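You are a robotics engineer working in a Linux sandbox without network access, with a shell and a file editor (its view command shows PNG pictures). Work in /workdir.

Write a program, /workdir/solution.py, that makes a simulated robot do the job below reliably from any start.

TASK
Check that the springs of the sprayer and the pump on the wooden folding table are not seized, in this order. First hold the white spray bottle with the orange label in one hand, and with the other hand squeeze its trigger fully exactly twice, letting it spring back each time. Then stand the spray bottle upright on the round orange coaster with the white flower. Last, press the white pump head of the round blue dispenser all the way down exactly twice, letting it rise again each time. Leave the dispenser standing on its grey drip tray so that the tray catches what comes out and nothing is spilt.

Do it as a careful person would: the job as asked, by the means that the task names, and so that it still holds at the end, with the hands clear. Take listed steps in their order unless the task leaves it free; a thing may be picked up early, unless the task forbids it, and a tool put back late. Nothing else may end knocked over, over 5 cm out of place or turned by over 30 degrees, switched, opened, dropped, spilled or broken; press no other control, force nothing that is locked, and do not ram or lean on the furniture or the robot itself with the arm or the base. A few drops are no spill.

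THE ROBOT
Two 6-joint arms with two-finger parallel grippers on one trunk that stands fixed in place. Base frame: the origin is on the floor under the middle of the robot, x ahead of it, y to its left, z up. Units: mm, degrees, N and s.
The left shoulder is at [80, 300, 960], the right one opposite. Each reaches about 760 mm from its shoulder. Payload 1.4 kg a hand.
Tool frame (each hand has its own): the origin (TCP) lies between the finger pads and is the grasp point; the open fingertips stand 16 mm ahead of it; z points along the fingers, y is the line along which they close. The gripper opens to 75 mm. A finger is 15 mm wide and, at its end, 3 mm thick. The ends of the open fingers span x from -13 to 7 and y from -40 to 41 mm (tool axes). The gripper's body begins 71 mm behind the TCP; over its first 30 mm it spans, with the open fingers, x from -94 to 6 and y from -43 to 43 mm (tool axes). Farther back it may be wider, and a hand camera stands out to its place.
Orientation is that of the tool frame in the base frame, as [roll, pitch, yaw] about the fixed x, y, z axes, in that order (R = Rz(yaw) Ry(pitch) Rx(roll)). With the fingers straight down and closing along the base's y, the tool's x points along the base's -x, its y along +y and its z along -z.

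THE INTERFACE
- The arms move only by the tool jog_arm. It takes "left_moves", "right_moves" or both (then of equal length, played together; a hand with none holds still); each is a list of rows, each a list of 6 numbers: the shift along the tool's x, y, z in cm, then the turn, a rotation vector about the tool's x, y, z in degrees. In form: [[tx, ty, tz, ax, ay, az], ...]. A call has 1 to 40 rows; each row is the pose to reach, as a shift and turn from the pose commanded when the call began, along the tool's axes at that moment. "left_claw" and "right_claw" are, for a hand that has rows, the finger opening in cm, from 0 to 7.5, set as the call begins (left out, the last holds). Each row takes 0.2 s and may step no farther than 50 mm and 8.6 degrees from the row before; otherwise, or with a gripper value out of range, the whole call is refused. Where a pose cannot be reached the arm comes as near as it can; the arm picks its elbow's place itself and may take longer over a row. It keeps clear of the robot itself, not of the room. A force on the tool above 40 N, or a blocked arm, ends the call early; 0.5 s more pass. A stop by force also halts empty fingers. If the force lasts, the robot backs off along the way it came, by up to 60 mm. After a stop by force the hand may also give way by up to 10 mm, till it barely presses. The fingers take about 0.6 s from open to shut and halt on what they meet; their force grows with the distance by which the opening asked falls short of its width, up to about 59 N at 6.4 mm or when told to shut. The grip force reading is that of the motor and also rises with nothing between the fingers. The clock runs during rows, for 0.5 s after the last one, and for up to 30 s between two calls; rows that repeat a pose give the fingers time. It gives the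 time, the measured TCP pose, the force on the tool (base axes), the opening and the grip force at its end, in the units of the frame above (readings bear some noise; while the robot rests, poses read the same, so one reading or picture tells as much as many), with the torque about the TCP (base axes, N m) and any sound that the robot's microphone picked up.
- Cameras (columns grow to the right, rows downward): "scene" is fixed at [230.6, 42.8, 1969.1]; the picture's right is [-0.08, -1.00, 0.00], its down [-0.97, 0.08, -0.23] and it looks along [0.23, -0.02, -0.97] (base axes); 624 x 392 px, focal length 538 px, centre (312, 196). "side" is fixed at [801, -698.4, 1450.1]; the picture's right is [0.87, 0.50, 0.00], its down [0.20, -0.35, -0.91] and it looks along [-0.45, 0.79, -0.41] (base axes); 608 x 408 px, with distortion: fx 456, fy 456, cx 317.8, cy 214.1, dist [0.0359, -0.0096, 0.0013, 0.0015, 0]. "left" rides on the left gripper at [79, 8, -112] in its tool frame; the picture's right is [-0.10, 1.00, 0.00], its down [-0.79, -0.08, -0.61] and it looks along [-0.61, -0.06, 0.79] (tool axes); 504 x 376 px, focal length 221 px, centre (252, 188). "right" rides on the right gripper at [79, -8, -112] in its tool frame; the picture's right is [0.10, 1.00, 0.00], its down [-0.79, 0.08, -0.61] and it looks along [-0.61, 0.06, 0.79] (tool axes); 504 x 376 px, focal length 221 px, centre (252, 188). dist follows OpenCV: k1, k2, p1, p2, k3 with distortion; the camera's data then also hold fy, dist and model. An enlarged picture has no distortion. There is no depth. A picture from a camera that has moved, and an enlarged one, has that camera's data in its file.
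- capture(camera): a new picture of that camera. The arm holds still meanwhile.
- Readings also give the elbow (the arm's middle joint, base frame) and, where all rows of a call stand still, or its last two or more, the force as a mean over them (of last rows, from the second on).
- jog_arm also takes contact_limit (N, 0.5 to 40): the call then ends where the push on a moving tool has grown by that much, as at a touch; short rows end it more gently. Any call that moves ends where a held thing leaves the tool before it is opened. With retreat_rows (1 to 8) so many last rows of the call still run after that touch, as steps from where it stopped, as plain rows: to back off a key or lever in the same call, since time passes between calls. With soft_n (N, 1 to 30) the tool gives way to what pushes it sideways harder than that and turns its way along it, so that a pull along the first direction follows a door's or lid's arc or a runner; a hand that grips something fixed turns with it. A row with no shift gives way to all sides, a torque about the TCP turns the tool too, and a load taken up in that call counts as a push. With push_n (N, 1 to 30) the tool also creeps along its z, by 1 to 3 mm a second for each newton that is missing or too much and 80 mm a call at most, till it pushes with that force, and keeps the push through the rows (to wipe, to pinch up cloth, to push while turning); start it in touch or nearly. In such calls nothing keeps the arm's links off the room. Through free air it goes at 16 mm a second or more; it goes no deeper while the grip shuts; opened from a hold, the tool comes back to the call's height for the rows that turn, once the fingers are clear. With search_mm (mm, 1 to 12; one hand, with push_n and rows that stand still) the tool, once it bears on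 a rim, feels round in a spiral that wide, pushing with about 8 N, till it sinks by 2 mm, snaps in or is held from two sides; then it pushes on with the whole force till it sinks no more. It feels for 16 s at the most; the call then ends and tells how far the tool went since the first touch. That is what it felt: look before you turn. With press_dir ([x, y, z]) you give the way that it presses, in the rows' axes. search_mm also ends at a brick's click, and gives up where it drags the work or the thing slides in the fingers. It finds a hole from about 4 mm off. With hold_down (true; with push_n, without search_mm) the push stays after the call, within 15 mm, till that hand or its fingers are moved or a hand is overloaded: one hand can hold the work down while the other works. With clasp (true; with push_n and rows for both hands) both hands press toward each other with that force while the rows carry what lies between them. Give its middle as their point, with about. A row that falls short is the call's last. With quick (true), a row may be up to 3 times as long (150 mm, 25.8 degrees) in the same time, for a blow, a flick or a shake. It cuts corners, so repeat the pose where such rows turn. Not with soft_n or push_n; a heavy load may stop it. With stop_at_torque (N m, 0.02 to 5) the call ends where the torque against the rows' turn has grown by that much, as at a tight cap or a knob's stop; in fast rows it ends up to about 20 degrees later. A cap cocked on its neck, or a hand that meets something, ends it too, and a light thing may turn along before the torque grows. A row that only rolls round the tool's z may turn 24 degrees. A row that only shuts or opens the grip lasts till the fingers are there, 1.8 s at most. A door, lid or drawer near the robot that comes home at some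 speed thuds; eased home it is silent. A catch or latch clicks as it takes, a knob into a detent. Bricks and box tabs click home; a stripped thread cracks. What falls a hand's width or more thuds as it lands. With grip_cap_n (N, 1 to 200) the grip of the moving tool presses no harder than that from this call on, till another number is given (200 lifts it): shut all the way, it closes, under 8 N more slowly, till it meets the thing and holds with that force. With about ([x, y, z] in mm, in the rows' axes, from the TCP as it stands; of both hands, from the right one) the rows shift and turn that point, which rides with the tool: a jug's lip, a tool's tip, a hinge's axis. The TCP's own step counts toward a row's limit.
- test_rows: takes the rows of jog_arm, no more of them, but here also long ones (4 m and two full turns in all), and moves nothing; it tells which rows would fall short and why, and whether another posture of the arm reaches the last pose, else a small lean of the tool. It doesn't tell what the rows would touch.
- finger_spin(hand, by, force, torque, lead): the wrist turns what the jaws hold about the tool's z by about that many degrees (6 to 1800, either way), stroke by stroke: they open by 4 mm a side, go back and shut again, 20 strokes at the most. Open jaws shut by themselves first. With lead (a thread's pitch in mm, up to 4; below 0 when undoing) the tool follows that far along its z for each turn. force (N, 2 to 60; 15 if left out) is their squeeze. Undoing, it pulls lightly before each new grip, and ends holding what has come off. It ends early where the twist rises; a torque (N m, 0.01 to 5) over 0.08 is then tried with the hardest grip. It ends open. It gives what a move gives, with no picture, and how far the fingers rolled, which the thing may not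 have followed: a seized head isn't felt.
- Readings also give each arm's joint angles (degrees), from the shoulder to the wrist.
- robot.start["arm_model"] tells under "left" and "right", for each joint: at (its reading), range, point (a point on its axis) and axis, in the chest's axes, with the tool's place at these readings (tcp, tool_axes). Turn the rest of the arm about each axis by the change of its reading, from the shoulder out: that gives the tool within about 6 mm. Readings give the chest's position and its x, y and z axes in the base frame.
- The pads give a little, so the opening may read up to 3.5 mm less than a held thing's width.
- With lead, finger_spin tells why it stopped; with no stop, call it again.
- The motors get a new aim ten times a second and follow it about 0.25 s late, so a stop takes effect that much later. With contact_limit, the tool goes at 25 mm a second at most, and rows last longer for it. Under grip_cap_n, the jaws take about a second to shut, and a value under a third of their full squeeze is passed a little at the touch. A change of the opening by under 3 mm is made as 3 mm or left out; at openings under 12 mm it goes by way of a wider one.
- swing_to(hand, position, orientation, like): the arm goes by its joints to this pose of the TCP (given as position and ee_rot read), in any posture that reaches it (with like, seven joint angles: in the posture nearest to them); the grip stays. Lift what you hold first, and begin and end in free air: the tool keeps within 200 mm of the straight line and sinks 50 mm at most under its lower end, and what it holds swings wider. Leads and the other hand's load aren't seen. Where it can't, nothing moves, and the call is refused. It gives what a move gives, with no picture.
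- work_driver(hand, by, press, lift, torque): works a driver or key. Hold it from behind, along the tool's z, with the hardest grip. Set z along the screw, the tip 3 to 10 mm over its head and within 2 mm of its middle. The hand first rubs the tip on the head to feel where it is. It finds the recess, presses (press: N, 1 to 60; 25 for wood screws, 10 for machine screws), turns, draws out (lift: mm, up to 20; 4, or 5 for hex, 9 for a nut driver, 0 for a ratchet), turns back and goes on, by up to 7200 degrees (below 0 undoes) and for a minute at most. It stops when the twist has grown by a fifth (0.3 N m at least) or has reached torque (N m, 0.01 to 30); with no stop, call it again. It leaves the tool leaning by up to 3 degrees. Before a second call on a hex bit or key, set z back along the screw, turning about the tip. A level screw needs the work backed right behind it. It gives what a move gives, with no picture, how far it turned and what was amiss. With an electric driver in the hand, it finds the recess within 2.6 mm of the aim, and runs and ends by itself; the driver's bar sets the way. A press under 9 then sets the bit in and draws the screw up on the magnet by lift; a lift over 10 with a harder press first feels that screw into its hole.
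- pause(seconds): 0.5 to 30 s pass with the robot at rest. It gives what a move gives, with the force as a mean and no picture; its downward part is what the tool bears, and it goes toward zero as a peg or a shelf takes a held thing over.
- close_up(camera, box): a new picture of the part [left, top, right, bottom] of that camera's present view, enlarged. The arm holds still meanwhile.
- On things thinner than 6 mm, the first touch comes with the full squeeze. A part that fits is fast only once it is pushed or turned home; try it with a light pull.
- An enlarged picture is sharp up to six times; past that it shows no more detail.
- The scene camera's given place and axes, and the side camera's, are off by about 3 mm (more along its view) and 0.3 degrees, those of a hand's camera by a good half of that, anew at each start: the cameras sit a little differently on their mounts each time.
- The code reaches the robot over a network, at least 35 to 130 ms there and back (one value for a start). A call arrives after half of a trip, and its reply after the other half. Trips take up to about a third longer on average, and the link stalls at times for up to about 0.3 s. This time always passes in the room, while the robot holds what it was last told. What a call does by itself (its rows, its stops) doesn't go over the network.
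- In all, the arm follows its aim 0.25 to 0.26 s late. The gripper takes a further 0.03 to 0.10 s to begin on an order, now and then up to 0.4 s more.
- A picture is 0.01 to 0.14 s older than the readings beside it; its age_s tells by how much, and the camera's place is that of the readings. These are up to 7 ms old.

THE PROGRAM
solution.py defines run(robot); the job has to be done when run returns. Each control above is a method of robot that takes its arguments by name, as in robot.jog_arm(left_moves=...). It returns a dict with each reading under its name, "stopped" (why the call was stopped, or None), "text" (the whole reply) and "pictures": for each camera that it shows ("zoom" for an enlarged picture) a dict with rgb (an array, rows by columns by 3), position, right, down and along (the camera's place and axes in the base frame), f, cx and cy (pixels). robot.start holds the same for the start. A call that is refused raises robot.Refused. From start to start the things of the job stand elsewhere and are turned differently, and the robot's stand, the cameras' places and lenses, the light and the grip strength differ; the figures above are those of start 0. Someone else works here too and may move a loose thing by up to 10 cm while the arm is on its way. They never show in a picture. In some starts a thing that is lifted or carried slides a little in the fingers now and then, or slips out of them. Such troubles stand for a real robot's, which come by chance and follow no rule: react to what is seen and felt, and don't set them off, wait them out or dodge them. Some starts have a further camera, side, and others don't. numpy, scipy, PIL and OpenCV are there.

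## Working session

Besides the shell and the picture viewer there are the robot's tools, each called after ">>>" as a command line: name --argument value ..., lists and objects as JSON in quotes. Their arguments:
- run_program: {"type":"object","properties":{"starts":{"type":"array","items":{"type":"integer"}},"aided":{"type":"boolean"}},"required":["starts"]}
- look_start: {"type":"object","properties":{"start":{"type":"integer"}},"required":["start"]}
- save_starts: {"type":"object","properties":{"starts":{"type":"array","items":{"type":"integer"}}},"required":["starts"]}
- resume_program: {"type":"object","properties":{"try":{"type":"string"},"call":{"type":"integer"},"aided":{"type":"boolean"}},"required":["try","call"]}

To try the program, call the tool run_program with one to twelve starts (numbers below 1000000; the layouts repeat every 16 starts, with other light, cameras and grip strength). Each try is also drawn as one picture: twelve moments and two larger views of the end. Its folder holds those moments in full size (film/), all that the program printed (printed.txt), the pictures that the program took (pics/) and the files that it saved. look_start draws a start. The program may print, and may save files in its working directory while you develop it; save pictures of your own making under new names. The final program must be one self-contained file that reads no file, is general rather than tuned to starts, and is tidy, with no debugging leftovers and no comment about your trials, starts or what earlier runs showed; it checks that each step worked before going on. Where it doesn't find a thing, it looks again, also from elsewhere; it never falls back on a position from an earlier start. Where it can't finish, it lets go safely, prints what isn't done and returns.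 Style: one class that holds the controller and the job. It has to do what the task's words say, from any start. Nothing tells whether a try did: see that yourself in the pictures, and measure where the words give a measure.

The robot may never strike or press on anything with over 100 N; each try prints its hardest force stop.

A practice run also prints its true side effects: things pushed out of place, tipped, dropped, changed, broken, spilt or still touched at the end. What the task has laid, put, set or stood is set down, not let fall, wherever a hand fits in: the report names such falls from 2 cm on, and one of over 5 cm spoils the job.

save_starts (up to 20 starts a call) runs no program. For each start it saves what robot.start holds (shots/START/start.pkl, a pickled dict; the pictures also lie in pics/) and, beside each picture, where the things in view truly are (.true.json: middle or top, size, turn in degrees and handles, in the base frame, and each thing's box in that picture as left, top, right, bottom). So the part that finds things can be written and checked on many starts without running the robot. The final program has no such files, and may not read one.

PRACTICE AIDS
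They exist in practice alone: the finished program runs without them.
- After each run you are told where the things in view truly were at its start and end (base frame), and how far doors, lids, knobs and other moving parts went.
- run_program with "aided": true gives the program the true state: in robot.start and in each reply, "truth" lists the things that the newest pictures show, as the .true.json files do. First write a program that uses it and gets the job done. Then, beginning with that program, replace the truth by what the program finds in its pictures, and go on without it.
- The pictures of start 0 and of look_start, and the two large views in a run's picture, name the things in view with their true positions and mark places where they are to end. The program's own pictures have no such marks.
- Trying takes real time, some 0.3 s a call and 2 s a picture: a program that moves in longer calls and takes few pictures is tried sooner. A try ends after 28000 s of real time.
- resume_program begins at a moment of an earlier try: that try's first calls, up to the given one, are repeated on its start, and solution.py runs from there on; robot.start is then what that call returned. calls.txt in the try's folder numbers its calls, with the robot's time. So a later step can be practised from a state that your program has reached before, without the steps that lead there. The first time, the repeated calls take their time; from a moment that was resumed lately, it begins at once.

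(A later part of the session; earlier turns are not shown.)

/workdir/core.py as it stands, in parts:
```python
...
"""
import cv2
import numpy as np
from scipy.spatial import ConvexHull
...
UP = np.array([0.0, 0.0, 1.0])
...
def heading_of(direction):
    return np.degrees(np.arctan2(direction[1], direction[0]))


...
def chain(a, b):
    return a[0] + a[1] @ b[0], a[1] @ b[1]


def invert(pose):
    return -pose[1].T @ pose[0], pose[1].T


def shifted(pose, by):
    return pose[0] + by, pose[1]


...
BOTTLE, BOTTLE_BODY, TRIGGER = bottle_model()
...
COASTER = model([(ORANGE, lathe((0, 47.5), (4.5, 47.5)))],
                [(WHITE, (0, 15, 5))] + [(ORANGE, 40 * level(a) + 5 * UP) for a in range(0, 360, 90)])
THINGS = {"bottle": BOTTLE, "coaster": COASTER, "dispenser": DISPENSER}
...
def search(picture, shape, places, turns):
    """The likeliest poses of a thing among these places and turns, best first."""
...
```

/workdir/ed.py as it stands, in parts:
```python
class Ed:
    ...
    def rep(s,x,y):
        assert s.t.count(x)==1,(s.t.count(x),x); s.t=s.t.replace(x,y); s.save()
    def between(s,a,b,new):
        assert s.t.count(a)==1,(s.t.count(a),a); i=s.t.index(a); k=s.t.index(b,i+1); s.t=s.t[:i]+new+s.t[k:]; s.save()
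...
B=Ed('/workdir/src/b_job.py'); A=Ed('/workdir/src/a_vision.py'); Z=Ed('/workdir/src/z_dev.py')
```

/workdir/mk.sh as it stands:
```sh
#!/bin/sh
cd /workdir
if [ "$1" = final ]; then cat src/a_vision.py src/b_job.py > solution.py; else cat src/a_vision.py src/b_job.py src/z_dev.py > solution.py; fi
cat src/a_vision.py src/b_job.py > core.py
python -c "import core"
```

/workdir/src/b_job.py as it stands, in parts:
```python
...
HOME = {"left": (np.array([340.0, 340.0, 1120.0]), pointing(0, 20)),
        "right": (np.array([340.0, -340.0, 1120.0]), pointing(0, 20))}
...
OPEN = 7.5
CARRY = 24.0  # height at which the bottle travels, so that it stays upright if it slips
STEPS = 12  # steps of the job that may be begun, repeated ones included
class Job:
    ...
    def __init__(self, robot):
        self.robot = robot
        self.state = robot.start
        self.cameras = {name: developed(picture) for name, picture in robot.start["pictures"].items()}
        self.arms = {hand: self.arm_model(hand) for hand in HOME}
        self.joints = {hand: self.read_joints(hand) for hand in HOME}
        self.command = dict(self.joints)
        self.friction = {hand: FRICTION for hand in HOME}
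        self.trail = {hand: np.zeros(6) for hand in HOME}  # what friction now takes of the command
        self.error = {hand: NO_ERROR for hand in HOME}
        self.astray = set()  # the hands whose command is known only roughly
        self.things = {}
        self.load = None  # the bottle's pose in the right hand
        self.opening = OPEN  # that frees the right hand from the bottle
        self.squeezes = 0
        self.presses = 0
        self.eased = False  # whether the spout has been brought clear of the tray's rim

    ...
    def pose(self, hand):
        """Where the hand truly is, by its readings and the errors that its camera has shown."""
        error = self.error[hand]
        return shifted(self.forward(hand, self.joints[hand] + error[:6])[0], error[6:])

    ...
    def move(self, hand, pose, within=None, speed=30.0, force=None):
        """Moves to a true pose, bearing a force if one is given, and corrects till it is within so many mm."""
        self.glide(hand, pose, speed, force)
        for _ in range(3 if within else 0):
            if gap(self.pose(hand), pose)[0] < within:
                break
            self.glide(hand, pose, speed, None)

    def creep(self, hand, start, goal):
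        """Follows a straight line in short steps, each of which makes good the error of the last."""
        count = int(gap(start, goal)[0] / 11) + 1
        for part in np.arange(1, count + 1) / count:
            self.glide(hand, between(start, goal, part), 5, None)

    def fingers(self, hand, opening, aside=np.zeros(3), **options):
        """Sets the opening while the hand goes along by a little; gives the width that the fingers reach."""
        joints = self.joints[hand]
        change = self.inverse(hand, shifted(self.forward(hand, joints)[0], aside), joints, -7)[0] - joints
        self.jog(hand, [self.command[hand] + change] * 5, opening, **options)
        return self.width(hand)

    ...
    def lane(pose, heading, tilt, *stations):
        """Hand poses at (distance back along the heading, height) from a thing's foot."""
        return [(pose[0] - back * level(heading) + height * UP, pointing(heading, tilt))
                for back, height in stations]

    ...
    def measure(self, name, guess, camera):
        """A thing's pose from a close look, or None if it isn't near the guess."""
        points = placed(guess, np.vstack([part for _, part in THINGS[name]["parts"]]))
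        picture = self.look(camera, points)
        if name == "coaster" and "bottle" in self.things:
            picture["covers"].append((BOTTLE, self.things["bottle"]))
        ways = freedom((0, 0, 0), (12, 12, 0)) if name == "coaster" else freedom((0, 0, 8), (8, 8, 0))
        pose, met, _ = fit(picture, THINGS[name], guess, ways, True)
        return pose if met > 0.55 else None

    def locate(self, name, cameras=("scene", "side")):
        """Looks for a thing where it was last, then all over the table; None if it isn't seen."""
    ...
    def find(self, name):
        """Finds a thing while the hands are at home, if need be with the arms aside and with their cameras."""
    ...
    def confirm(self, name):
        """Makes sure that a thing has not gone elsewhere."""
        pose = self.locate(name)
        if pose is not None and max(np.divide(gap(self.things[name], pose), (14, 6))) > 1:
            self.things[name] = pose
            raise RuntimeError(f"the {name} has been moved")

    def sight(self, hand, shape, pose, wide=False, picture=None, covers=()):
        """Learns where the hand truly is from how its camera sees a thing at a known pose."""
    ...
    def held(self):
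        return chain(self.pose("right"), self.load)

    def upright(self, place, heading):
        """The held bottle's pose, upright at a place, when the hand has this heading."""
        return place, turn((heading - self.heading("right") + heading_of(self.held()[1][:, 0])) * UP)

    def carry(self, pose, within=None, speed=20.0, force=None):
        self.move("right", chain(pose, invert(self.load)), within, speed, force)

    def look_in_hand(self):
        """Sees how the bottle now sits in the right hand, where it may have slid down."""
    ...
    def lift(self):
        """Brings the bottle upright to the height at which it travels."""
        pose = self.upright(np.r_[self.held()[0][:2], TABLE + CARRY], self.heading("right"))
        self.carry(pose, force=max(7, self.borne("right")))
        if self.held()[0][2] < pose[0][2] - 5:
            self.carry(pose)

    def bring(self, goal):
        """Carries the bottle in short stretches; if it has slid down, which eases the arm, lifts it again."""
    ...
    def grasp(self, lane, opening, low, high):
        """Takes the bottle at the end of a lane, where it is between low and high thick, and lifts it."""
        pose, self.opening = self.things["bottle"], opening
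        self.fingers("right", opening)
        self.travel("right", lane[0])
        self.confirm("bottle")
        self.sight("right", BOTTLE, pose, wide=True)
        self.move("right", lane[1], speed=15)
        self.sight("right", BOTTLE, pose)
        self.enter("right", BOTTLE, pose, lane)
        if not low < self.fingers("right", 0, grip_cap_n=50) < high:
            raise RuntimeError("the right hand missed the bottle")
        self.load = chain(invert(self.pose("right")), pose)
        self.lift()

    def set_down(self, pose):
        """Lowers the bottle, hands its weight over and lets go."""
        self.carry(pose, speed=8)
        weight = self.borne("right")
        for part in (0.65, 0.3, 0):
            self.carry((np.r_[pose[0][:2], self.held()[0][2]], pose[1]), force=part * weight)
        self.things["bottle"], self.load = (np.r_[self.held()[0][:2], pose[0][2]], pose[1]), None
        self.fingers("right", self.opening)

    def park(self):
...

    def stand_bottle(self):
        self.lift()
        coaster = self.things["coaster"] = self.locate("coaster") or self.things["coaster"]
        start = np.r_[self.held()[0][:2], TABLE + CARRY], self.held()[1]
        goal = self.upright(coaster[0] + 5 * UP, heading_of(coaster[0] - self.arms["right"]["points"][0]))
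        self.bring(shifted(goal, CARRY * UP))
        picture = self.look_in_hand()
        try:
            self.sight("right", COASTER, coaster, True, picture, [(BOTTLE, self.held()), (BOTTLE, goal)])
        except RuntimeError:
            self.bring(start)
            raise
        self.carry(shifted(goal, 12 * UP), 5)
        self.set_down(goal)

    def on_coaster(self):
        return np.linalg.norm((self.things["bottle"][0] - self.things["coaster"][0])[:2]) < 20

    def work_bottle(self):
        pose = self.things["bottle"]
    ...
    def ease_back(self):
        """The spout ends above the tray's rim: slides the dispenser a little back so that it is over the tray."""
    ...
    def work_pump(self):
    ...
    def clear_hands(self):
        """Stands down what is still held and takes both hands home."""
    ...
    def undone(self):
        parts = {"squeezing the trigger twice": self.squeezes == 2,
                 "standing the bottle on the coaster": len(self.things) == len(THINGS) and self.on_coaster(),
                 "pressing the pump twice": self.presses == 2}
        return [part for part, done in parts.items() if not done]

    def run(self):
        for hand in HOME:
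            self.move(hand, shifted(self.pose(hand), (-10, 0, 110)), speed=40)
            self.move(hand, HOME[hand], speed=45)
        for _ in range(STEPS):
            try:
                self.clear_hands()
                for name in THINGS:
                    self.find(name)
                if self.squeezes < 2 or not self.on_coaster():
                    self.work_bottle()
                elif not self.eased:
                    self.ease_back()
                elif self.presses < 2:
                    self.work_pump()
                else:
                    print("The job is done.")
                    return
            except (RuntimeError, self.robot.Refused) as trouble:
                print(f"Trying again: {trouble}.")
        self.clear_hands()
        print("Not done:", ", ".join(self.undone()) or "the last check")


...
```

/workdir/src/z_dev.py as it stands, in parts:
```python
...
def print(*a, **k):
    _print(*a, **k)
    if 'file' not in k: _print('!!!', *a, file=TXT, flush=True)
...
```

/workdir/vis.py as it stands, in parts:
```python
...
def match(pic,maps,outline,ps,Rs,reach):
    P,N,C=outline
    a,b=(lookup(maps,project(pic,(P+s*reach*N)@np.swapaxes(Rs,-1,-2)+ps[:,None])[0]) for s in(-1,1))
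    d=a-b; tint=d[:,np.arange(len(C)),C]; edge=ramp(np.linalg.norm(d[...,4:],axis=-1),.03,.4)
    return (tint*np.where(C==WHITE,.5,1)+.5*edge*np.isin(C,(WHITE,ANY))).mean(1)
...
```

```bash
cd /workdir && cat src/z_dev.py; cat > scanmv.py <<'E'
import glob,re,numpy as np
for d in sorted(glob.glob('runs/*/dev.txt')):
    last={};grasped=False;prev=''
    for l in open(d):
        m=re.match(r'\s+TRUE (.{10,14}?) \[([^\]]*)\]',l)
        if m:
            n=m.group(1).strip();v=np.array([float(a) for a in m.group(2).split(',')])
            if n in last and np.linalg.norm(v[:2]-last[n][:2])>15 and (not n.startswith('stain') or not grasped):
                print(d,n,last[n],v,'|',prev.strip()[:80])
            last[n]=v
        elif re.match(r'\s*\d+\s+[\d.]+ [LR] ',l):
            prev=l
            w=re.search(r' R .* w ([\d.]+) ([\d.]+)',l)
            if w and float(w.group(2))>10: grasped=True
E
python scanmv.py | head -40
```

```text
import pickle, traceback, sys, time
LOG = []; MOVES = []; TXT = open('dev.txt', 'w'); _fit = fit
def say(*a): print(*a, file=TXT, flush=True)
_print = print
def print(*a, **k):
    _print(*a, **k)
    if 'file' not in k: _print('!!!', *a, file=TXT, flush=True)
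def r1(v): return np.round(np.asarray(v, float), 1).tolist()
def fit(picture, shape, guess, ways, wide=False):
    out = _fit(picture, shape, guess, ways, wide)
    if LOG:
        rim = outline(shape, out[0], picture)
        LOG[-1]['fits'].append(dict(px=project(picture, placed(out[0], rim[0]))[0], col=rim[2], met=out[1], guess=guess, pose=out[0], ways=ways, wide=wide, kind=len(shape['parts']),
                                    cam={k: v for k, v in picture.items() if k not in ('rgb', 'maps')}))
    say('      fit#%d %s met %.2f' % (len(LOG) - 1, sys._getframe(1).f_code.co_name, out[1]), 'd', r1(out[0][0] - guess[0]), r1(turn_of(out[0][1] @ guess[1].T)), '|x| %.1f' % np.linalg.norm(out[2]))
    return out
def who():
    f = sys._getframe(2); n = []
    while f and len(n) < 4:
        if f.f_code.co_name not in ('jog', 'picture', 'run', 'move', 'glide', 'carry', 'work', 'attempt', '<genexpr>', '<listcomp>', 'g'): n.append(f.f_code.co_name)
        if f.f_code.co_name == 'run': break
        f = f.f_back
    return '<'.join(n[:2])
class Dev(Job):
    T = {}; S = {}; calls = 0
    def tell(self, reply):
        self.calls += 1
        for t in reply.get('truth', []):
            n = t['name']; v = r1(t['centre']) + [t.get('yaw'), t.get('tilt'), t.get('now')]
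            if any(k in n for k in ('spray', 'coaster', 'detergent', 'odds')) and self.T.get(n) != v:
                if 'trigger' in n or 'pump' in n:
                    if abs((self.T.get(n, [0])[-1] or 0) - (v[-1] or 0)) > 1.5: say('        TRUE', n, v[-1])
                elif n not in self.S or np.abs(np.subtract(self.S[n], v[:5])).max() > 2: say('        TRUE', n[:14], v[:5]); self.S[n] = v[:5]
                self.T[n] = v
    def jog(self, hand, command, *a, **k):
        before = (self.command[hand], self.joints[hand])
        out = super().jog(hand, command, *a, **k); s = self.state; p = self.pose(hand)
        say('%3d %5.1f %s %s' % (self.calls + 1, s['time'], hand[0].upper(), who()), r1(p[0]), 'h%.0f t%.1f' % (heading_of(p[1][:, 2]), -np.degrees(np.arcsin(p[1][2, 2]))),
            'b%.1f' % self.borne(hand), 'F', np.round(s[hand + '_force']).astype(int).tolist(), 'w', s[hand + '_gripper_width'], s[hand + '_finger_force'], out or '', s.get('sound') or '')
        MOVES.append(dict(hand=hand, who=who(), rows=np.array(command), before=before, joints=self.joints[hand], trail=self.trail[hand], load=self.load is not None, time=s['time'], F=s[hand + '_force'], stop=out))
        self.tell(s); return out
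    def picture(self, camera, *a, **k):
        p = super().picture(camera, *a, **k)
        LOG.append(dict(cam=camera, tag=who(), pic={k: v for k, v in p.items() if k != 'maps'}, fits=[], T=dict(self.T), things=dict(self.things), load=self.load,
                        poses={h: self.pose(h) for h in HOME}, read={h: self.reading(h) for h in HOME}, joints=dict(self.joints), error=dict(self.error)))
        return p
    def trigger_pull(self, *a):
        v = super().trigger_pull(*a); say('      PULL', r1(v), 'true', self.T.get('stain spray trigger', [0])[-1]); return v
    def head_is_up(self, *a):
        v = super().head_is_up(*a); say('      UP', v, 'true', self.T.get('detergent pump', [0])[-1]); return v
    def note(self, force, gone):
        say('   PUSH', force, None if gone is None else np.round(gone, 2).tolist())
    def clear_hands(self):
        say('=== CLEAR'); super().clear_hands()
    def pump_depth(self, *a):
        v = super().pump_depth(*a); say('      DEPTH', r1(v), 'true', self.T.get('detergent pump', [0])[-1], 'b%.1f' % self.borne('left'), 'most %.1f' % self.strength(self.joints['left'])); return v
class Wrap:
    def __init__(s, r): s.r = r; s.start = r.start; s.Refused = r.Refused; s.job = None
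    def __getattr__(s, n):
        def g(**k):
            o = getattr(s.r, n)(**k)
            if n != 'jog_arm': s.job.tell(o)
            return o
        return g
def run(robot):
    w = Wrap(robot); w.job = j = Dev(w); j.tell(robot.start); j.calls = 0; t0 = time.process_time()
    try: j.run()
    except Exception: say(traceback.format_exc()); print(traceback.format_exc().splitlines()[-1])
    def myrun(): j.picture('scene', placed(j.things['dispenser'], [(60, -70, 0), (170, 70, 0)]))
    if 'dispenser' in j.things: myrun()
    say('cpu', time.process_time() - t0)
    pickle.dump(LOG, open('log.pkl', 'wb')); pickle.dump(MOVES, open('moves.pkl', 'wb'))
runs/018_start7/dev.txt detergent disp [531. 205. 979.  19.   4.] [571. 174. 966.  26.  14.] | 36  36.4 L fingers<myrun [517.5, 189.8, 1079.1] h-29 t13.9 b-0.1 F [4, 0, 0] w 5
runs/018_start7/dev.txt odds and ends [537. 175. 895.  90.   0.] [563. 155. 895.  88.   0.] | 36  36.4 L fingers<myrun [517.5, 189.8, 1079.1] h-29 t13.9 b-0.1 F [4, 0, 0] w 5
runs/026_start18/dev.txt orange felt co [ 627. -390.  882.   11.    0.] [ 630. -444.  883.   11.    0.] | 82  92.9 R stand_bottle<work_bottle [625.2, -389.4, 974.3] h-9 t19.9 b5.1 F [-1,
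runs/030_start6005/dev.txt orange felt co [457. -80. 882. 177.   0.] [ 469. -124.  882. -168.    0.] | 35  41.1 R travel<withdraw [320.3, -340.3, 1070.4] h-0 t29.9 b6.4 F [-2, 2, -13]
```

```bash
cd /workdir && grep -n -B22 -A40 '630.0, -444.0' runs/026_start18/dev.txt | cut -c1-170; python - <<'E'
import glob,re
s=set()
for d in glob.glob('runs/*/dev.txt'): s.add(int(re.search(r'start(\d+)',d).group(1)))
print(sorted(s),len(s))
E
```

```text
101-        TRUE stain spray [624.0, -135.0, 1023.0, 43.0, 7]
102-      fit#21 sight met 0.80 d [-1.9, -4.7, -2.0] [-0.3, 0.4, -0.2] |x| 1.2
103-      fit#21 sight met 0.80 d [-1.9, -4.7, -2.0] [-0.3, 0.4, -0.2] |x| 1.2
104-   PUSH 0 [2.77, 11.48, -0.52]
105- 73  78.3 L fingers<squeeze [614.5, -132.0, 1096.8] h-46 t7.6 b0.6 F [0, 1, 2] w 52.1 39.7  
106-        TRUE stain spray trigger 20.0
107- 74  79.9 L fingers<squeeze [611.5, -137.0, 1092.7] h-46 t7.6 b0.4 F [3, -2, 1] w 74.9 0.2  
108-        TRUE stain spray [629.0, -131.0, 1022.0, 42.0, 11]
109-        TRUE stain spray trigger -0.0
110- 75  81.1 L creep<work_trigger [603.9, -131.5, 1095.0] h-46 t7.2 b0.5 F [9, -6, 2] w 74.9 0.1  
111- 76  82.3 L creep<work_trigger [595.3, -126.5, 1095.8] h-46 t7.2 b0.7 F [8, -6, 1] w 74.9 0.1  
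112- 77  83.5 L creep<work_trigger [586.4, -118.4, 1107.4] h-46 t5.3 b-0.3 F [12, -8, 3] w 74.9 0.0  
113-        TRUE stain spray [627.0, -128.0, 1023.0, 43.0, 10]
114-      fit#22 look_in_hand met 0.78 d [-2.2, -1.8, 0.2] [-2.6, 2.9, -0.3] |x| 1.0
115-      fit#23 sight met 0.80 d [0.8, 6.4, 0.3] [0.0, 0.0, 0.4] |x| 1.5
116-      fit#23 sight met 0.80 d [0.7, 6.4, 0.3] [0.0, 0.0, 0.4] |x| 1.5
117-      fit#23 trigger_pull met 0.57 d [-33.9, -32.8, -10.2] [-7.7, 7.9, 0.1] |x| 1.1
118-      PULL -1.0 true -0.0
119- 80  86.3 L work_trigger<work_bottle [530.8, -45.3, 1114.1] h-47 t6.4 b-0.1 F [5, -3, 2] w 74.9 0.1  
120- 81  89.2 L travel<work_trigger [336.7, 340.3, 1116.4] h0 t20.6 b0.6 F [0, 0, -3] w 74.9 0.1  
121- 82  92.9 R stand_bottle<work_bottle [625.2, -389.4, 974.3] h-9 t19.9 b5.1 F [-1, 0, -6] w 56.3 29.8  
122-        TRUE stain spray [613.0, -385.0, 1022.0, -3.0, 4]
123:        TRUE orange felt co [630.0, -444.0, 883.0, 11.0, 0]
124- 83  93.9 R stand_bottle<work_bottle [625.3, -389.8, 972.3] h-9 t20.5 b2.8 F [-11, 2, -2] w 56.3 29.4  
125- 84  94.9 R stand_bottle<work_bottle [625.5, -390.5, 971.2] h-9 t20.7 b0.8 F [-10, 2, 2] w 56.3 29.7  
126- 85  95.9 R stand_bottle<work_bottle [625.9, -390.7, 969.9] h-9 t20.7 b-1.4 F [-5, 2, 6] w 56.3 29.2  
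127-      fit#24 look_in_hand met 0.53 d [-10.5, 2.9, -0.3] [1.3, 7.0, 0.0] |x| 2.4
128-      fit#24 sight met 0.06 d [5.3, -6.7, 3.3] [0.6, -0.8, -1.0] |x| 0.7
129-      fit#24 sight met 0.39 d [2.4, -40.1, 43.7] [1.2, -3.8, -4.9] |x| 3.0
130-      fit#24 sight met 0.26 d [1.4, 3.2, 1.8] [0.3, -0.2, 0.2] |x| 0.8
131-      fit#24 sight met 0.26 d [1.4, 3.2, 1.8] [0.3, -0.2, 0.2] |x| 0.8
132- 87 100.5 R stand_bottle<work_bottle [639.5, -157.4, 964.1] h41 t18.9 b-4.8 F [-5, -4, 5] w 56.3 29.1  
133-        TRUE stain spray [626.0, -161.0, 1017.0, 47.0, 5]
134-!!! Trying again: the right hand does not see what it is going to.
135-=== CLEAR
136- 88 102.3 R set_down<clear_hands [648.5, -163.6, 960.8] h42 t13.0 b-7.3 F [-8, -2, 12] w 56.0 28.3  
137-        TRUE stain spray [637.0, -169.0, 1015.0, 46.0, 0]
138- 89 103.3 R set_down<clear_hands [649.2, -162.7, 960.5] h42 t12.8 b-7.7 F [-4, -3, 13] w 56.0 28.5  
139- 90 104.7 R set_down<clear_hands [651.3, -160.7, 961.6] h42 t12.3 b-5.7 F [-8, -4, 10] w 56.0 28.2  
140-        TRUE stain spray [639.0, -165.0, 1015.0, 45.0, 1]
141- 91 106.1 R set_down<clear_hands [652.0, -158.8, 963.0] h42 t12.0 b-3.9 F [-7, -3, 7] w 56.0 28.3  
142- 92 107.9 R fingers<set_down [651.6, -159.5, 945.3] h41 t14.2 b-2.7 F [-1, -2, 6] w 74.9 0.1  
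143-        TRUE stain spray [645.0, -164.0, 1015.0, 47.0, 0]
144- 93 109.9 R withdraw<clear_hands [580.9, -224.7, 958.8] h41 t13.6 b0.1 F [5, 2, 0] w 74.9 0.1  
145- 94 112.2 R travel<withdraw [338.0, -340.3, 1115.9] h-0 t20.4 b0.2 F [0, 1, -3] w 74.9 0.1  
146-      fit#25 measure met 0.95 d [-11.2, -11.4, 0.0] [0.0, 0.0, 4.3] |x| 2.1
147-      fit#26 measure met 1.00 d [4.7, -53.8, 0.0] [0.0, 0.0, 0.0] |x| 4.5
148-      fit#27 measure met 0.83 d [-0.0, 0.1, 0.0] [0.0, 0.0, 0.0] |x| 0.0
149- 98 114.8 R fingers<grasp [337.9, -340.1, 1115.8] h-0 t20.4 b0.3 F [1, 0, -2] w 74.9 0.0  
150- 99 117.1 R travel<grasp [535.0, -280.9, 995.0] h46 t26.4 b-1.2 F [-7, 2, -3] w 74.9 0.0  
151-      fit#28 measure met 0.94 d [0.0, -0.0, 0.0] [0.0, 0.0, -0.0] |x| 0.0
152-      fit#29 sight met 0.77 d [-0.4, 1.0, 1.5] [-0.1, -0.1, 0.4] |x| 0.3
153-      fit#29 sight met 0.83 d [2.2, 4.3, 3.2] [0.0, -0.1, 0.5] |x| 0.5
154-      fit#29 sight met 0.81 d [0.0, 0.0, 0.0] [-0.0, 0.0, 0.0] |x| 0.1
155-      fit#29 sight met 0.82 d [0.0, 0.0, 0.0] [-0.0, 0.0, 0.0] |x| 0.1
156-102 120.3 R grasp<work_bottle [578.5, -231.3, 934.5] h46 t28.1 b-0.4 F [-10, 1, -1] w 74.9 0.1  
157-      fit#30 sight met 0.83 d [-0.1, -0.9, 1.7] [0.2, 0.0, 0.0] |x| 0.6
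158-      fit#30 sight met 0.83 d [-0.1, -0.9, 1.7] [0.2, 0.0, 0.0] |x| 0.6
159-104 121.9 R creep<enter [589.4, -222.2, 939.8] h46 t27.1 b-0.1 F [-5, -1, -1] w 74.9 0.1  
160-105 122.9 R creep<enter [596.4, -216.6, 938.5] h46 t27.1 b0.1 F [-9, 0, 0] w 74.9 0.1  
161-106 124.1 R creep<enter [603.4, -209.4, 936.4] h46 t26.9 b-0.1 F [-10, 0, 0] w 74.9 0.0  
162-107 125.3 R creep<enter [610.0, -200.7, 935.3] h46 t26.9 b-0.2 F [-6, 0, 0] w 74.9 0.0  
163-108 126.5 R creep<enter [617.2, -193.1, 933.4] h46 t26.9 b-0.3 F [-6, -1, -1] w 74.9 0.0  
[0, 1, 2, 3, 4, 5, 6, 7, 8, 9, 10, 11, 12, 13, 14, 15, 17, 18, 21, 22, 23, 24, 27, 29, 32, 35, 39, 42, 44, 46, 1008, 2001, 3010, 4003, 5012, 6005, 7014, 8007] 38
```

```bash
cd /workdir && ls -d runs/*_start18; cat > mstat.py <<'E'
import pickle,glob,numpy as np,collections
from core import *
R=collections.defaultdict(list)
for d in sorted(glob.glob('runs/02[6-9]_*/log.pkl')+glob.glob('runs/03*/log.pkl')):
    L=pickle.load(open(d,'rb'))
    for i,e in enumerate(L):
        if 'measure' in e['tag'] and e['fits']:
            f=e['fits'][-1]; k=f['kind']
            n={12:'stain spray',1:'orange felt coaster',6:'detergent dispenser'}[k]
            t=[v for kk,v in e['T'].items() if kk.startswith(n[:11]) and 'trigger' not in kk and 'pump' not in kk]
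            if not t: continue
            ok=np.linalg.norm(np.array(t[0][:2])-f['pose'][0][:2])<20
            R[n,e['cam'],ok].append((round(float(f['met']),2),d[5:-8],i))
for k,v in sorted(R.items()):
    v=sorted(v); print(k,len(v), v[:8] if k[2] else v[-6:])
E
python mstat.py
```

```text
runs/023_start18
runs/026_start18
runs/028_start18
runs/029_start18
('detergent dispenser', 'scene', np.True_) 378 [(0.61, '029_start18', 50), (0.63, '029_start18', 49), (0.63, '029_start18', 52), (0.66, '029_start18', 51), (0.67, '026_start27', 5), (0.69, '029_start18', 53), (0.72, '030_start8007', 5), (0.72, '030_start8007', 51)]
('orange felt coaster', 'scene', np.False_) 8 [(0.18, '027_start21', 3), (0.18, '027_start21', 8), (0.2, '026_start21', 4), (0.2, '027_start21', 4), (0.22, '026_start21', 9), (0.22, '027_start21', 9)]
('orange felt coaster', 'scene', np.True_) 125 [(0.0, '030_start5012', 22), (0.71, '030_start4003', 22), (0.73, '026_start21', 51), (0.74, '030_start1008', 25), (0.74, '030_start1008', 46), (0.74, '030_start1008', 56), (0.76, '026_start21', 31), (0.79, '026_start21', 61)]
('orange felt coaster', 'side', np.False_) 2 [(0.0, '026_start21', 6), (0.0, '027_start21', 6)]
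('orange felt coaster', 'side', np.True_) 3 [(0.87, '030_start5012', 23), (0.9, '026_start21', 11), (0.94, '027_start21', 11)]
('stain spray', 'left', np.False_) 50 [(0.57, '030_start6005', 152), (0.58, '030_start6005', 92), (0.59, '030_start6005', 137), (0.59, '030_start6005', 171), (0.6, '030_start6005', 186), (0.61, '030_start6005', 77)]
('stain spray', 'right', np.False_) 38 [(0.36, '030_start6005', 168), (0.37, '028_start23', 25), (0.38, '028_start23', 45), (0.38, '028_start23', 185), (0.39, '028_start23', 85), (0.39, '028_start23', 165)]
('stain spray', 'scene', np.False_) 132 [(0.28, '028_start23', 158), (0.29, '028_start23', 142), (0.3, '028_start23', 198), (0.31, '028_start23', 36), (0.33, '028_start23', 15), (0.38, '028_start23', 76)]
('stain spray', 'scene', np.True_) 168 [(0.68, '026_start24', 12), (0.7, '030_start2001', 22), (0.71, '026_start24', 9), (0.71, '030_start2001', 15), (0.72, '028_start24', 9), (0.73, '026_start24', 51), (0.73, '030_start2001', 18), (0.74, '026_start21', 14)]
('stain spray', 'side', np.False_) 45 [(0.31, '028_start23', 173), (0.31, '028_start23', 199), (0.32, '028_start23', 19), (0.32, '028_start23', 59), (0.32, '028_start23', 119), (0.32, '028_start23', 219)]
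```

```bash
cd /workdir && cat > e1.py <<'E'
from ed import *
B.rep('''        self.opening = OPEN  # that frees the right hand from the bottle
''','''        self.grip = None  # the right hand's pose at the bottle as it came in
        self.opening = OPEN  # that frees the right hand from the bottle
''')
B.rep('''        self.load = chain(invert(self.pose("right")), pose)
        self.lift()
''','''        self.load, self.grip = chain(invert(self.pose("right")), pose), chain(invert(pose), lane[2])
        self.lift()
''')
B.rep('''        self.things["bottle"], self.load = (np.r_[self.held()[0][:2], pose[0][2]], pose[1]), None
        self.fingers("right", self.opening)
''','''        self.things["bottle"] = np.r_[self.held()[0][:2], pose[0][2]], pose[1]
        self.let_go()

    def let_go(self):
        """Opens the right hand; if it has ridden up the bottle, lowers it, lest the trigger hook on its palm."""
        self.load = None
        self.fingers("right", self.opening)
        grip = chain(self.things["bottle"], self.grip)
        if self.pose("right")[0][2] > grip[0][2] + 8:
            self.creep("right", self.pose("right"), grip)
''')
B.rep('''        return pose if met > 0.55 else None
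''','''        return pose if met > (0.7 if camera in HOME else 0.55) else None
''')
B.between('''    def stand_bottle(self):''','''    def on_coaster(self):''','''    def stand_bottle(self):
        """Brings the bottle over the coaster, following that if it has gone elsewhere, and sets it down."""
        self.lift()
        for _ in range(3):
            coaster = self.things["coaster"] = self.locate("coaster") or self.things["coaster"]
            goal = self.upright(coaster[0] + 5 * UP, heading_of(coaster[0] - self.arms["right"]["points"][0]))
            self.bring(shifted(goal, CARRY * UP))
            picture = self.look_in_hand()
            try:
                self.confirm("coaster")
            except RuntimeError:
                continue
            with suppress(RuntimeError):  # seen at so flat an angle, the felt may only glare
                self.sight("right", COASTER, coaster, True, picture, [(BOTTLE, self.held()), (BOTTLE, goal)])
            self.carry(shifted(goal, 12 * UP), 5)
            self.set_down(goal)
            return

''')
A.rep('''import cv2
''','''from contextlib import suppress

import cv2
''')
E
cat ed.py; python e1.py; grep -n "def stand_bottle" -A22 src/b_job.py
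```

```text
class Ed:
    def __init__(s,f): s.f=f; s.t=open(f).read()
    def rep(s,x,y):
        assert s.t.count(x)==1,(s.t.count(x),x); s.t=s.t.replace(x,y); s.save()
    def between(s,a,b,new):
        assert s.t.count(a)==1,(s.t.count(a),a); i=s.t.index(a); k=s.t.index(b,i+1); s.t=s.t[:i]+new+s.t[k:]; s.save()
    def save(s): open(s.f,'w').write(s.t)
B=Ed('/workdir/src/b_job.py'); A=Ed('/workdir/src/a_vision.py'); Z=Ed('/workdir/src/z_dev.py')
601:    def stand_bottle(self):
602-        """Brings the bottle over the coaster, following that if it has gone elsewhere, and sets it down."""
603-        self.lift()
604-        for _ in range(3):
605-            coaster = self.things["coaster"] = self.locate("coaster") or self.things["coaster"]
606-            goal = self.upright(coaster[0] + 5 * UP, heading_of(coaster[0] - self.arms["right"]["points"][0]))
607-            self.bring(shifted(goal, CARRY * UP))
608-            picture = self.look_in_hand()
609-            try:
610-                self.confirm("coaster")
611-            except RuntimeError:
612-                continue
613-            with suppress(RuntimeError):  # seen at so flat an angle, the felt may only glare
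614-                self.sight("right", COASTER, coaster, True, picture, [(BOTTLE, self.held()), (BOTTLE, goal)])
615-            self.carry(shifted(goal, 12 * UP), 5)
616-            self.set_down(goal)
617-            return
618-
619-    def on_coaster(self):
620-        return np.linalg.norm((self.things["bottle"][0] - self.things["coaster"][0])[:2]) < 20
621-
622-    def work_bottle(self):
623-        pose = self.things["bottle"]
```

```bash
cd /workdir && cat > cstat.py <<'E'
import pickle,glob,numpy as np,sys
from core import *
for d in sorted(glob.glob('runs/02[7-9]_*/log.pkl')+glob.glob('runs/03*/log.pkl')):
    L=pickle.load(open(d,'rb'))
    for i,e in enumerate(L):
        fs=[f for f in e['fits'] if f['kind']==1]
        if e['cam']=='right' and fs and 'stand' in e['tag']:
            nxt=next((x for x in L[i+1:] if 'measure' in x['tag'] and x['load'] is None),None)
            if nxt is None: continue
            b=[v for k,v in nxt['T'].items() if k=='stain spray' or (k.startswith('stain spray') and 'trigger' not in k)][0]; c=[v for k,v in nxt['T'].items() if 'coaster' in k][0]
            corr=sum(max(fs[j:j+2],key=lambda f:f['met'])['pose'][0]-fs[j]['guess'][0] for j in (0,2))
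            off=np.subtract(b[:2],c[:2])
            print(d[5:-8],i,'met %.2f'%max(f['met'] for f in fs[2:]),'corr',corr.round(0),'off',off,'without',(off-corr[:2]).round(0))
E
python cstat.py
```

```text
028_start18 35 met 0.75 corr [ 6. -5. -2.] off [ 4. -1.] without [-2.  4.]
028_start24 28 met 0.89 corr [ 8.  1. -2.] off [1. 1.] without [-7. -0.]
028_start29 22 met 0.90 corr [ 5. -1. -3.] off [ 1. -1.] without [-4.  0.]
029_start18 36 met 0.77 corr [ 6. -6. -3.] off [1. 0.] without [-5.  6.]
029_start23 29 met 0.43 corr [ 1. -4.  4.] off [ 52. 245.] without [ 51. 249.]
029_start23 37 met 0.82 corr [ 3. -5. -2.] off [3. 1.] without [-0.  6.]
029_start24 28 met 0.77 corr [ 5. -0. -2.] off [0. 1.] without [-5.  1.]
030_start1008 23 met 0.53 corr [7. 4. 0.] off [2. 3.] without [-5. -1.]
030_start2001 42 met 0.73 corr [ 5. -5.  2.] off [-2.  0.] without [-7.  5.]
030_start3010 23 met 0.57 corr [ 8. -6.  2.] off [1. 1.] without [-7.  7.]
030_start4003 23 met 0.82 corr [ 7. -7. -3.] off [ 5. -8.] without [-2. -1.]
030_start5012 24 met 0.52 corr [ 9. -5. -5.] off [11.  0.] without [2. 5.]
030_start7014 26 met 0.17 corr [ 2. -0.  1.] off [ -4. 185.] without [ -6. 185.]
030_start7014 42 met 0.57 corr [ 8. -5. -2.] off [2. 1.] without [-6.  6.]
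030_start8007 23 met 0.82 corr [4. 0. 3.] off [1. 0.] without [-3. -0.]
```

```bash
cd /workdir && for s in 4003 5012; do grep -B14 -A12 -m1 'set_down<stand' runs/030_start$s/dev.txt | cut -c1-150; grep -m1 'orange felt' runs/030_start$s/dev.txt; echo; done
```

```text
        TRUE stain spray [568.0, -235.0, 1043.0, -157.0, 2]
 83  92.1 R bring<stand_bottle [560.7, -284.9, 967.6] h13 t25.0 b8.4 F [10, 1, -8] w 56.4 49.7  
        TRUE stain spray [568.0, -280.0, 1044.0, -167.0, 2]
 84  93.5 R bring<stand_bottle [561.7, -327.0, 967.1] h2 t24.6 b7.9 F [9, 0, -9] w 56.4 50.7  
        TRUE stain spray [569.0, -322.0, 1043.0, -178.0, 2]
 85  95.0 R bring<stand_bottle [560.7, -366.0, 964.3] h-8 t25.2 b7.9 F [-5, 0, -8] w 56.4 50.4  
        TRUE stain spray [568.0, -362.0, 1041.0, 172.0, 2]
      fit#23 look_in_hand met 0.92 d [-0.2, -0.1, 0.0] [-0.0, -0.0, -0.0] |x| 0.2
      fit#23 sight met 1.00 d [6.3, -6.6, -2.6] [-0.8, -0.2, -0.2] |x| 0.8
      fit#23 sight met 0.85 d [7.0, -7.3, -2.7] [-0.2, -0.4, -0.6] |x| 0.9
      fit#23 sight met 0.82 d [1.0, -0.5, -0.6] [0.2, -0.0, -0.1] |x| 0.5
      fit#23 sight met 0.77 d [1.1, -0.5, -0.6] [0.2, -0.0, -0.1] |x| 0.6
 87  96.6 R stand_bottle<work_bottle [561.0, -366.5, 953.9] h-8 t25.4 b8.3 F [-1, 0, -6] w 56.4 50.3  
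        TRUE stain spray [575.0, -370.0, 1027.0, 171.0, 2]
 88  97.6 R set_down<stand_bottle [564.7, -368.3, 947.2] h-8 t24.1 b7.7 F [-3, 2, -4] w 56.4 50.3  
        TRUE stain spray [577.0, -370.0, 1020.0, 171.0, 1]
 89  98.6 R set_down<stand_bottle [564.3, -368.2, 947.3] h-8 t24.6 b4.6 F [1, 1, -8] w 56.4 49.6  
 90  99.7 R set_down<stand_bottle [563.5, -368.6, 946.2] h-8 t24.7 b1.9 F [6, -1, -5] w 56.4 50.2  
 91 100.7 R set_down<stand_bottle [560.3, -367.6, 945.4] h-8 t25.0 b-0.2 F [1, 0, -4] w 56.4 50.5  
        TRUE stain spray [574.0, -370.0, 1021.0, 171.0, 1]
 92 102.5 R fingers<set_down [559.3, -367.7, 946.0] h-8 t24.9 b-0.2 F [4, 0, -2] w 75.0 0.1  
        TRUE stain spray [570.0, -379.0, 1020.0, 178.0, 0]
=== CLEAR
 93 104.6 R withdraw<clear_hands [467.7, -353.1, 963.0] h-8 t22.9 b-0.5 F [4, -2, 0] w 75.0 0.0  
 94 106.5 R travel<withdraw [338.9, -341.0, 1120.9] h-0 t20.3 b0.5 F [1, 3, -4] w 75.0 0.1  
      fit#24 measure met 0.91 d [3.9, -9.7, 0.0] [0.0, 0.0, 5.9] |x| 1.5
      fit#25 measure met 0.91 d [0.4, -2.0, 0.0] [0.0, 0.0, 0.0] |x| 0.2
        TRUE orange felt co [565.0, -371.0, 882.0, 35.0, 0]

        TRUE stain spray [531.0, -106.0, 1041.0, -144.0, 3]
 79  84.2 R bring<stand_bottle [528.9, -151.0, 969.9] h27 t25.4 b7.7 F [5, 1, -11] w 56.3 47.5  
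        TRUE stain spray [532.0, -143.0, 1044.0, -153.0, 3]
 80  85.5 R bring<stand_bottle [526.4, -190.7, 969.2] h18 t25.5 b8.0 F [6, 3, -7] w 56.3 47.6  
        TRUE stain spray [530.0, -183.0, 1044.0, -162.0, 3]
 81  86.7 R bring<stand_bottle [524.5, -229.9, 967.9] h8 t25.0 b7.6 F [3, 2, -11] w 56.3 47.7  
        TRUE stain spray [528.0, -223.0, 1043.0, -171.0, 3]
      fit#24 look_in_hand met 0.91 d [-0.1, 0.2, -0.2] [-0.2, 0.0, -0.0] |x| 0.4
      fit#24 sight met 0.48 d [0.7, -3.6, -1.0] [-0.2, 0.1, -0.4] |x| 0.2
      fit#24 sight met 0.60 d [9.0, -5.0, -4.6] [-0.3, -0.2, -0.6] |x| 1.0
      fit#24 sight met 0.47 d [0.3, 0.2, -0.1] [0.1, -0.0, -0.0] |x| 0.1
      fit#24 sight met 0.52 d [0.3, 0.1, -0.1] [0.1, -0.0, -0.0] |x| 0.2
 83  88.0 R stand_bottle<work_bottle [524.7, -229.8, 952.5] h9 t25.9 b8.0 F [0, 0, -4] w 56.3 47.5  
        TRUE stain spray [538.0, -228.0, 1023.0, -172.0, 3]
 84  88.8 R set_down<stand_bottle [527.1, -229.2, 950.0] h9 t24.5 b7.9 F [1, 1, -2] w 56.3 47.3  
 85  89.8 R set_down<stand_bottle [526.8, -229.7, 950.4] h9 t25.2 b5.3 F [-3, 0, -10] w 56.3 46.8  
 86  91.0 R set_down<stand_bottle [526.0, -230.2, 949.2] h9 t24.8 b1.8 F [5, 2, -8] w 56.3 47.7  
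 87  92.0 R set_down<stand_bottle [525.3, -228.0, 948.3] h9 t25.0 b-0.3 F [1, -1, -4] w 56.3 47.7  
 88  94.2 R fingers<set_down [525.1, -228.4, 947.8] h9 t25.1 b-0.2 F [0, 0, 0] w 75.1 0.0  
        TRUE stain spray [536.0, -232.0, 1020.0, -169.0, 0]
=== CLEAR
 89  96.3 R withdraw<clear_hands [430.4, -242.9, 955.9] h9 t24.4 b-0.1 F [7, -1, 0] w 75.1 0.1  
 90  98.2 R travel<withdraw [336.2, -339.0, 1120.3] h-0 t19.6 b0.1 F [1, 0, -4] w 75.1 0.0  
      fit#25 measure met 0.91 d [9.7, -5.1, 0.0] [0.0, 0.0, 2.0] |x| 1.4
      fit#26 measure met 0.92 d [1.6, -2.0, 0.0] [0.0, 0.0, 0.0] |x| 0.2
      fit#27 measure met 0.86 d [0.0, 0.0, 0.0] [0.0, 0.0, 0.0] |x| 0.0
 94 102.8 L fingers<ease_back [333.2, 347.5, 1110.8] h1 t20.5 b0.2 F [1, 1, -3] w 0.0 17.8  
        TRUE orange felt co [525.0, -232.0, 882.0, -29.0, 0]
```

```bash
cd /workdir && cat > e1.py <<'E'
from ed import *
B.between('''    def run(self):
''','''def run(robot):''','''    def work(self):
        """Looks at the table with the hands clear and does the next step; tells whether there was one."""
        self.clear_hands()
        for name in THINGS:
            self.find(name)
        if self.squeezes < 2 or not self.on_coaster():
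            self.work_bottle()
        elif not self.eased:
            self.ease_back()
        elif self.presses < 2:
            self.work_pump()
        else:
            return False
        return True

    def run(self):
        troubles = RuntimeError, self.robot.Refused
        for hand in HOME:
            with suppress(*troubles):
                self.move(hand, shifted(self.pose(hand), (-10, 0, 110)), speed=40)
                self.move(hand, HOME[hand], speed=45)
        for _ in range(STEPS):
            try:
                if not self.work():
                    print("The job is done.")
                    return
            except troubles as trouble:
                print(f"Trying again: {trouble}.")
        with suppress(*troubles):
            self.clear_hands()
        print("Not done:", ", ".join(self.undone()) or "the last check")


''')
E
python e1.py; ./mk.sh; cat sm.py
```

```text
import sys,glob,re,os,numpy as np
for d in sorted(glob.glob('runs/'+sys.argv[1]+'*'),key=lambda s:int(s.split('start')[1])):
    if not os.path.exists(d+'/dev.txt'): print(d,'no log'); continue
    t=open(d+'/dev.txt').read(); L=t.splitlines()
    trig=[l.split()[-1] for l in L if 'TRUE stain spray trigger' in l]; pump=[l.split()[-1] for l in L if 'TRUE detergent pump' in l]
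    W=[re.search(r' w (\S+) (\S+)',l).groups() for l in L if 'fingers<squeeze' in l][::2]
    last=lambda k:([re.search(r'\[(.*)\]',l).group(1) for l in L if 'TRUE '+k+' [' in l] or ['0,0'])[-1]
    b,c=eval(last('stain spray')),eval(last('orange felt co'))
    T=[l.split()[1] for l in L if re.match(r' *\d+ +[\d.]+ [LR] ',l)]
    print(d[5:],'t',T[-1],'trig',' '.join(trig),'w',' '.join(a for a,_ in W),'| pull',' '.join(l.split()[1] for l in L if 'PULL' in l),'| pump',' '.join(pump),'dep',' '.join(l.split()[1] for l in L if 'DEPTH' in l),'| off',round(b[0]-c[0]),round(b[1]-c[1]),'tilt',b[-1])
    for l in L:
        if l.startswith('!!!') and 'job is done' not in l or 'Error' in l: print('     ',l[:150])
    m={}
    for l in L:
        r=re.search(r'fit#(\d+) (\w+) met (\S+)',l)
        if r: k=(r.group(2),r.group(1)); m[k]=max(m.get(k,0),float(r.group(3)))
    print('      low:',' '.join(f'{k[0][:7]}#{k[1]}={v}' for k,v in m.items() if v<0.6 and k[0]!='trigger_pull'))
    P=[(float(l.split()[1]),eval(l.split(None,2)[2])) for l in L if l.startswith('   PUSH')]
    print('      in:',[np.round(g,0).astype(int).tolist() for f,g in P if f==0],'nudge',[(f,g and g[:2]) for f,g in P if f>0][-1:],'maxdrift',max([abs(g[1]) for f,g in P if f>0 and g] or [0]),'disp',last('detergent disp'),'tray',last('odds and ends ')[:12])
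```

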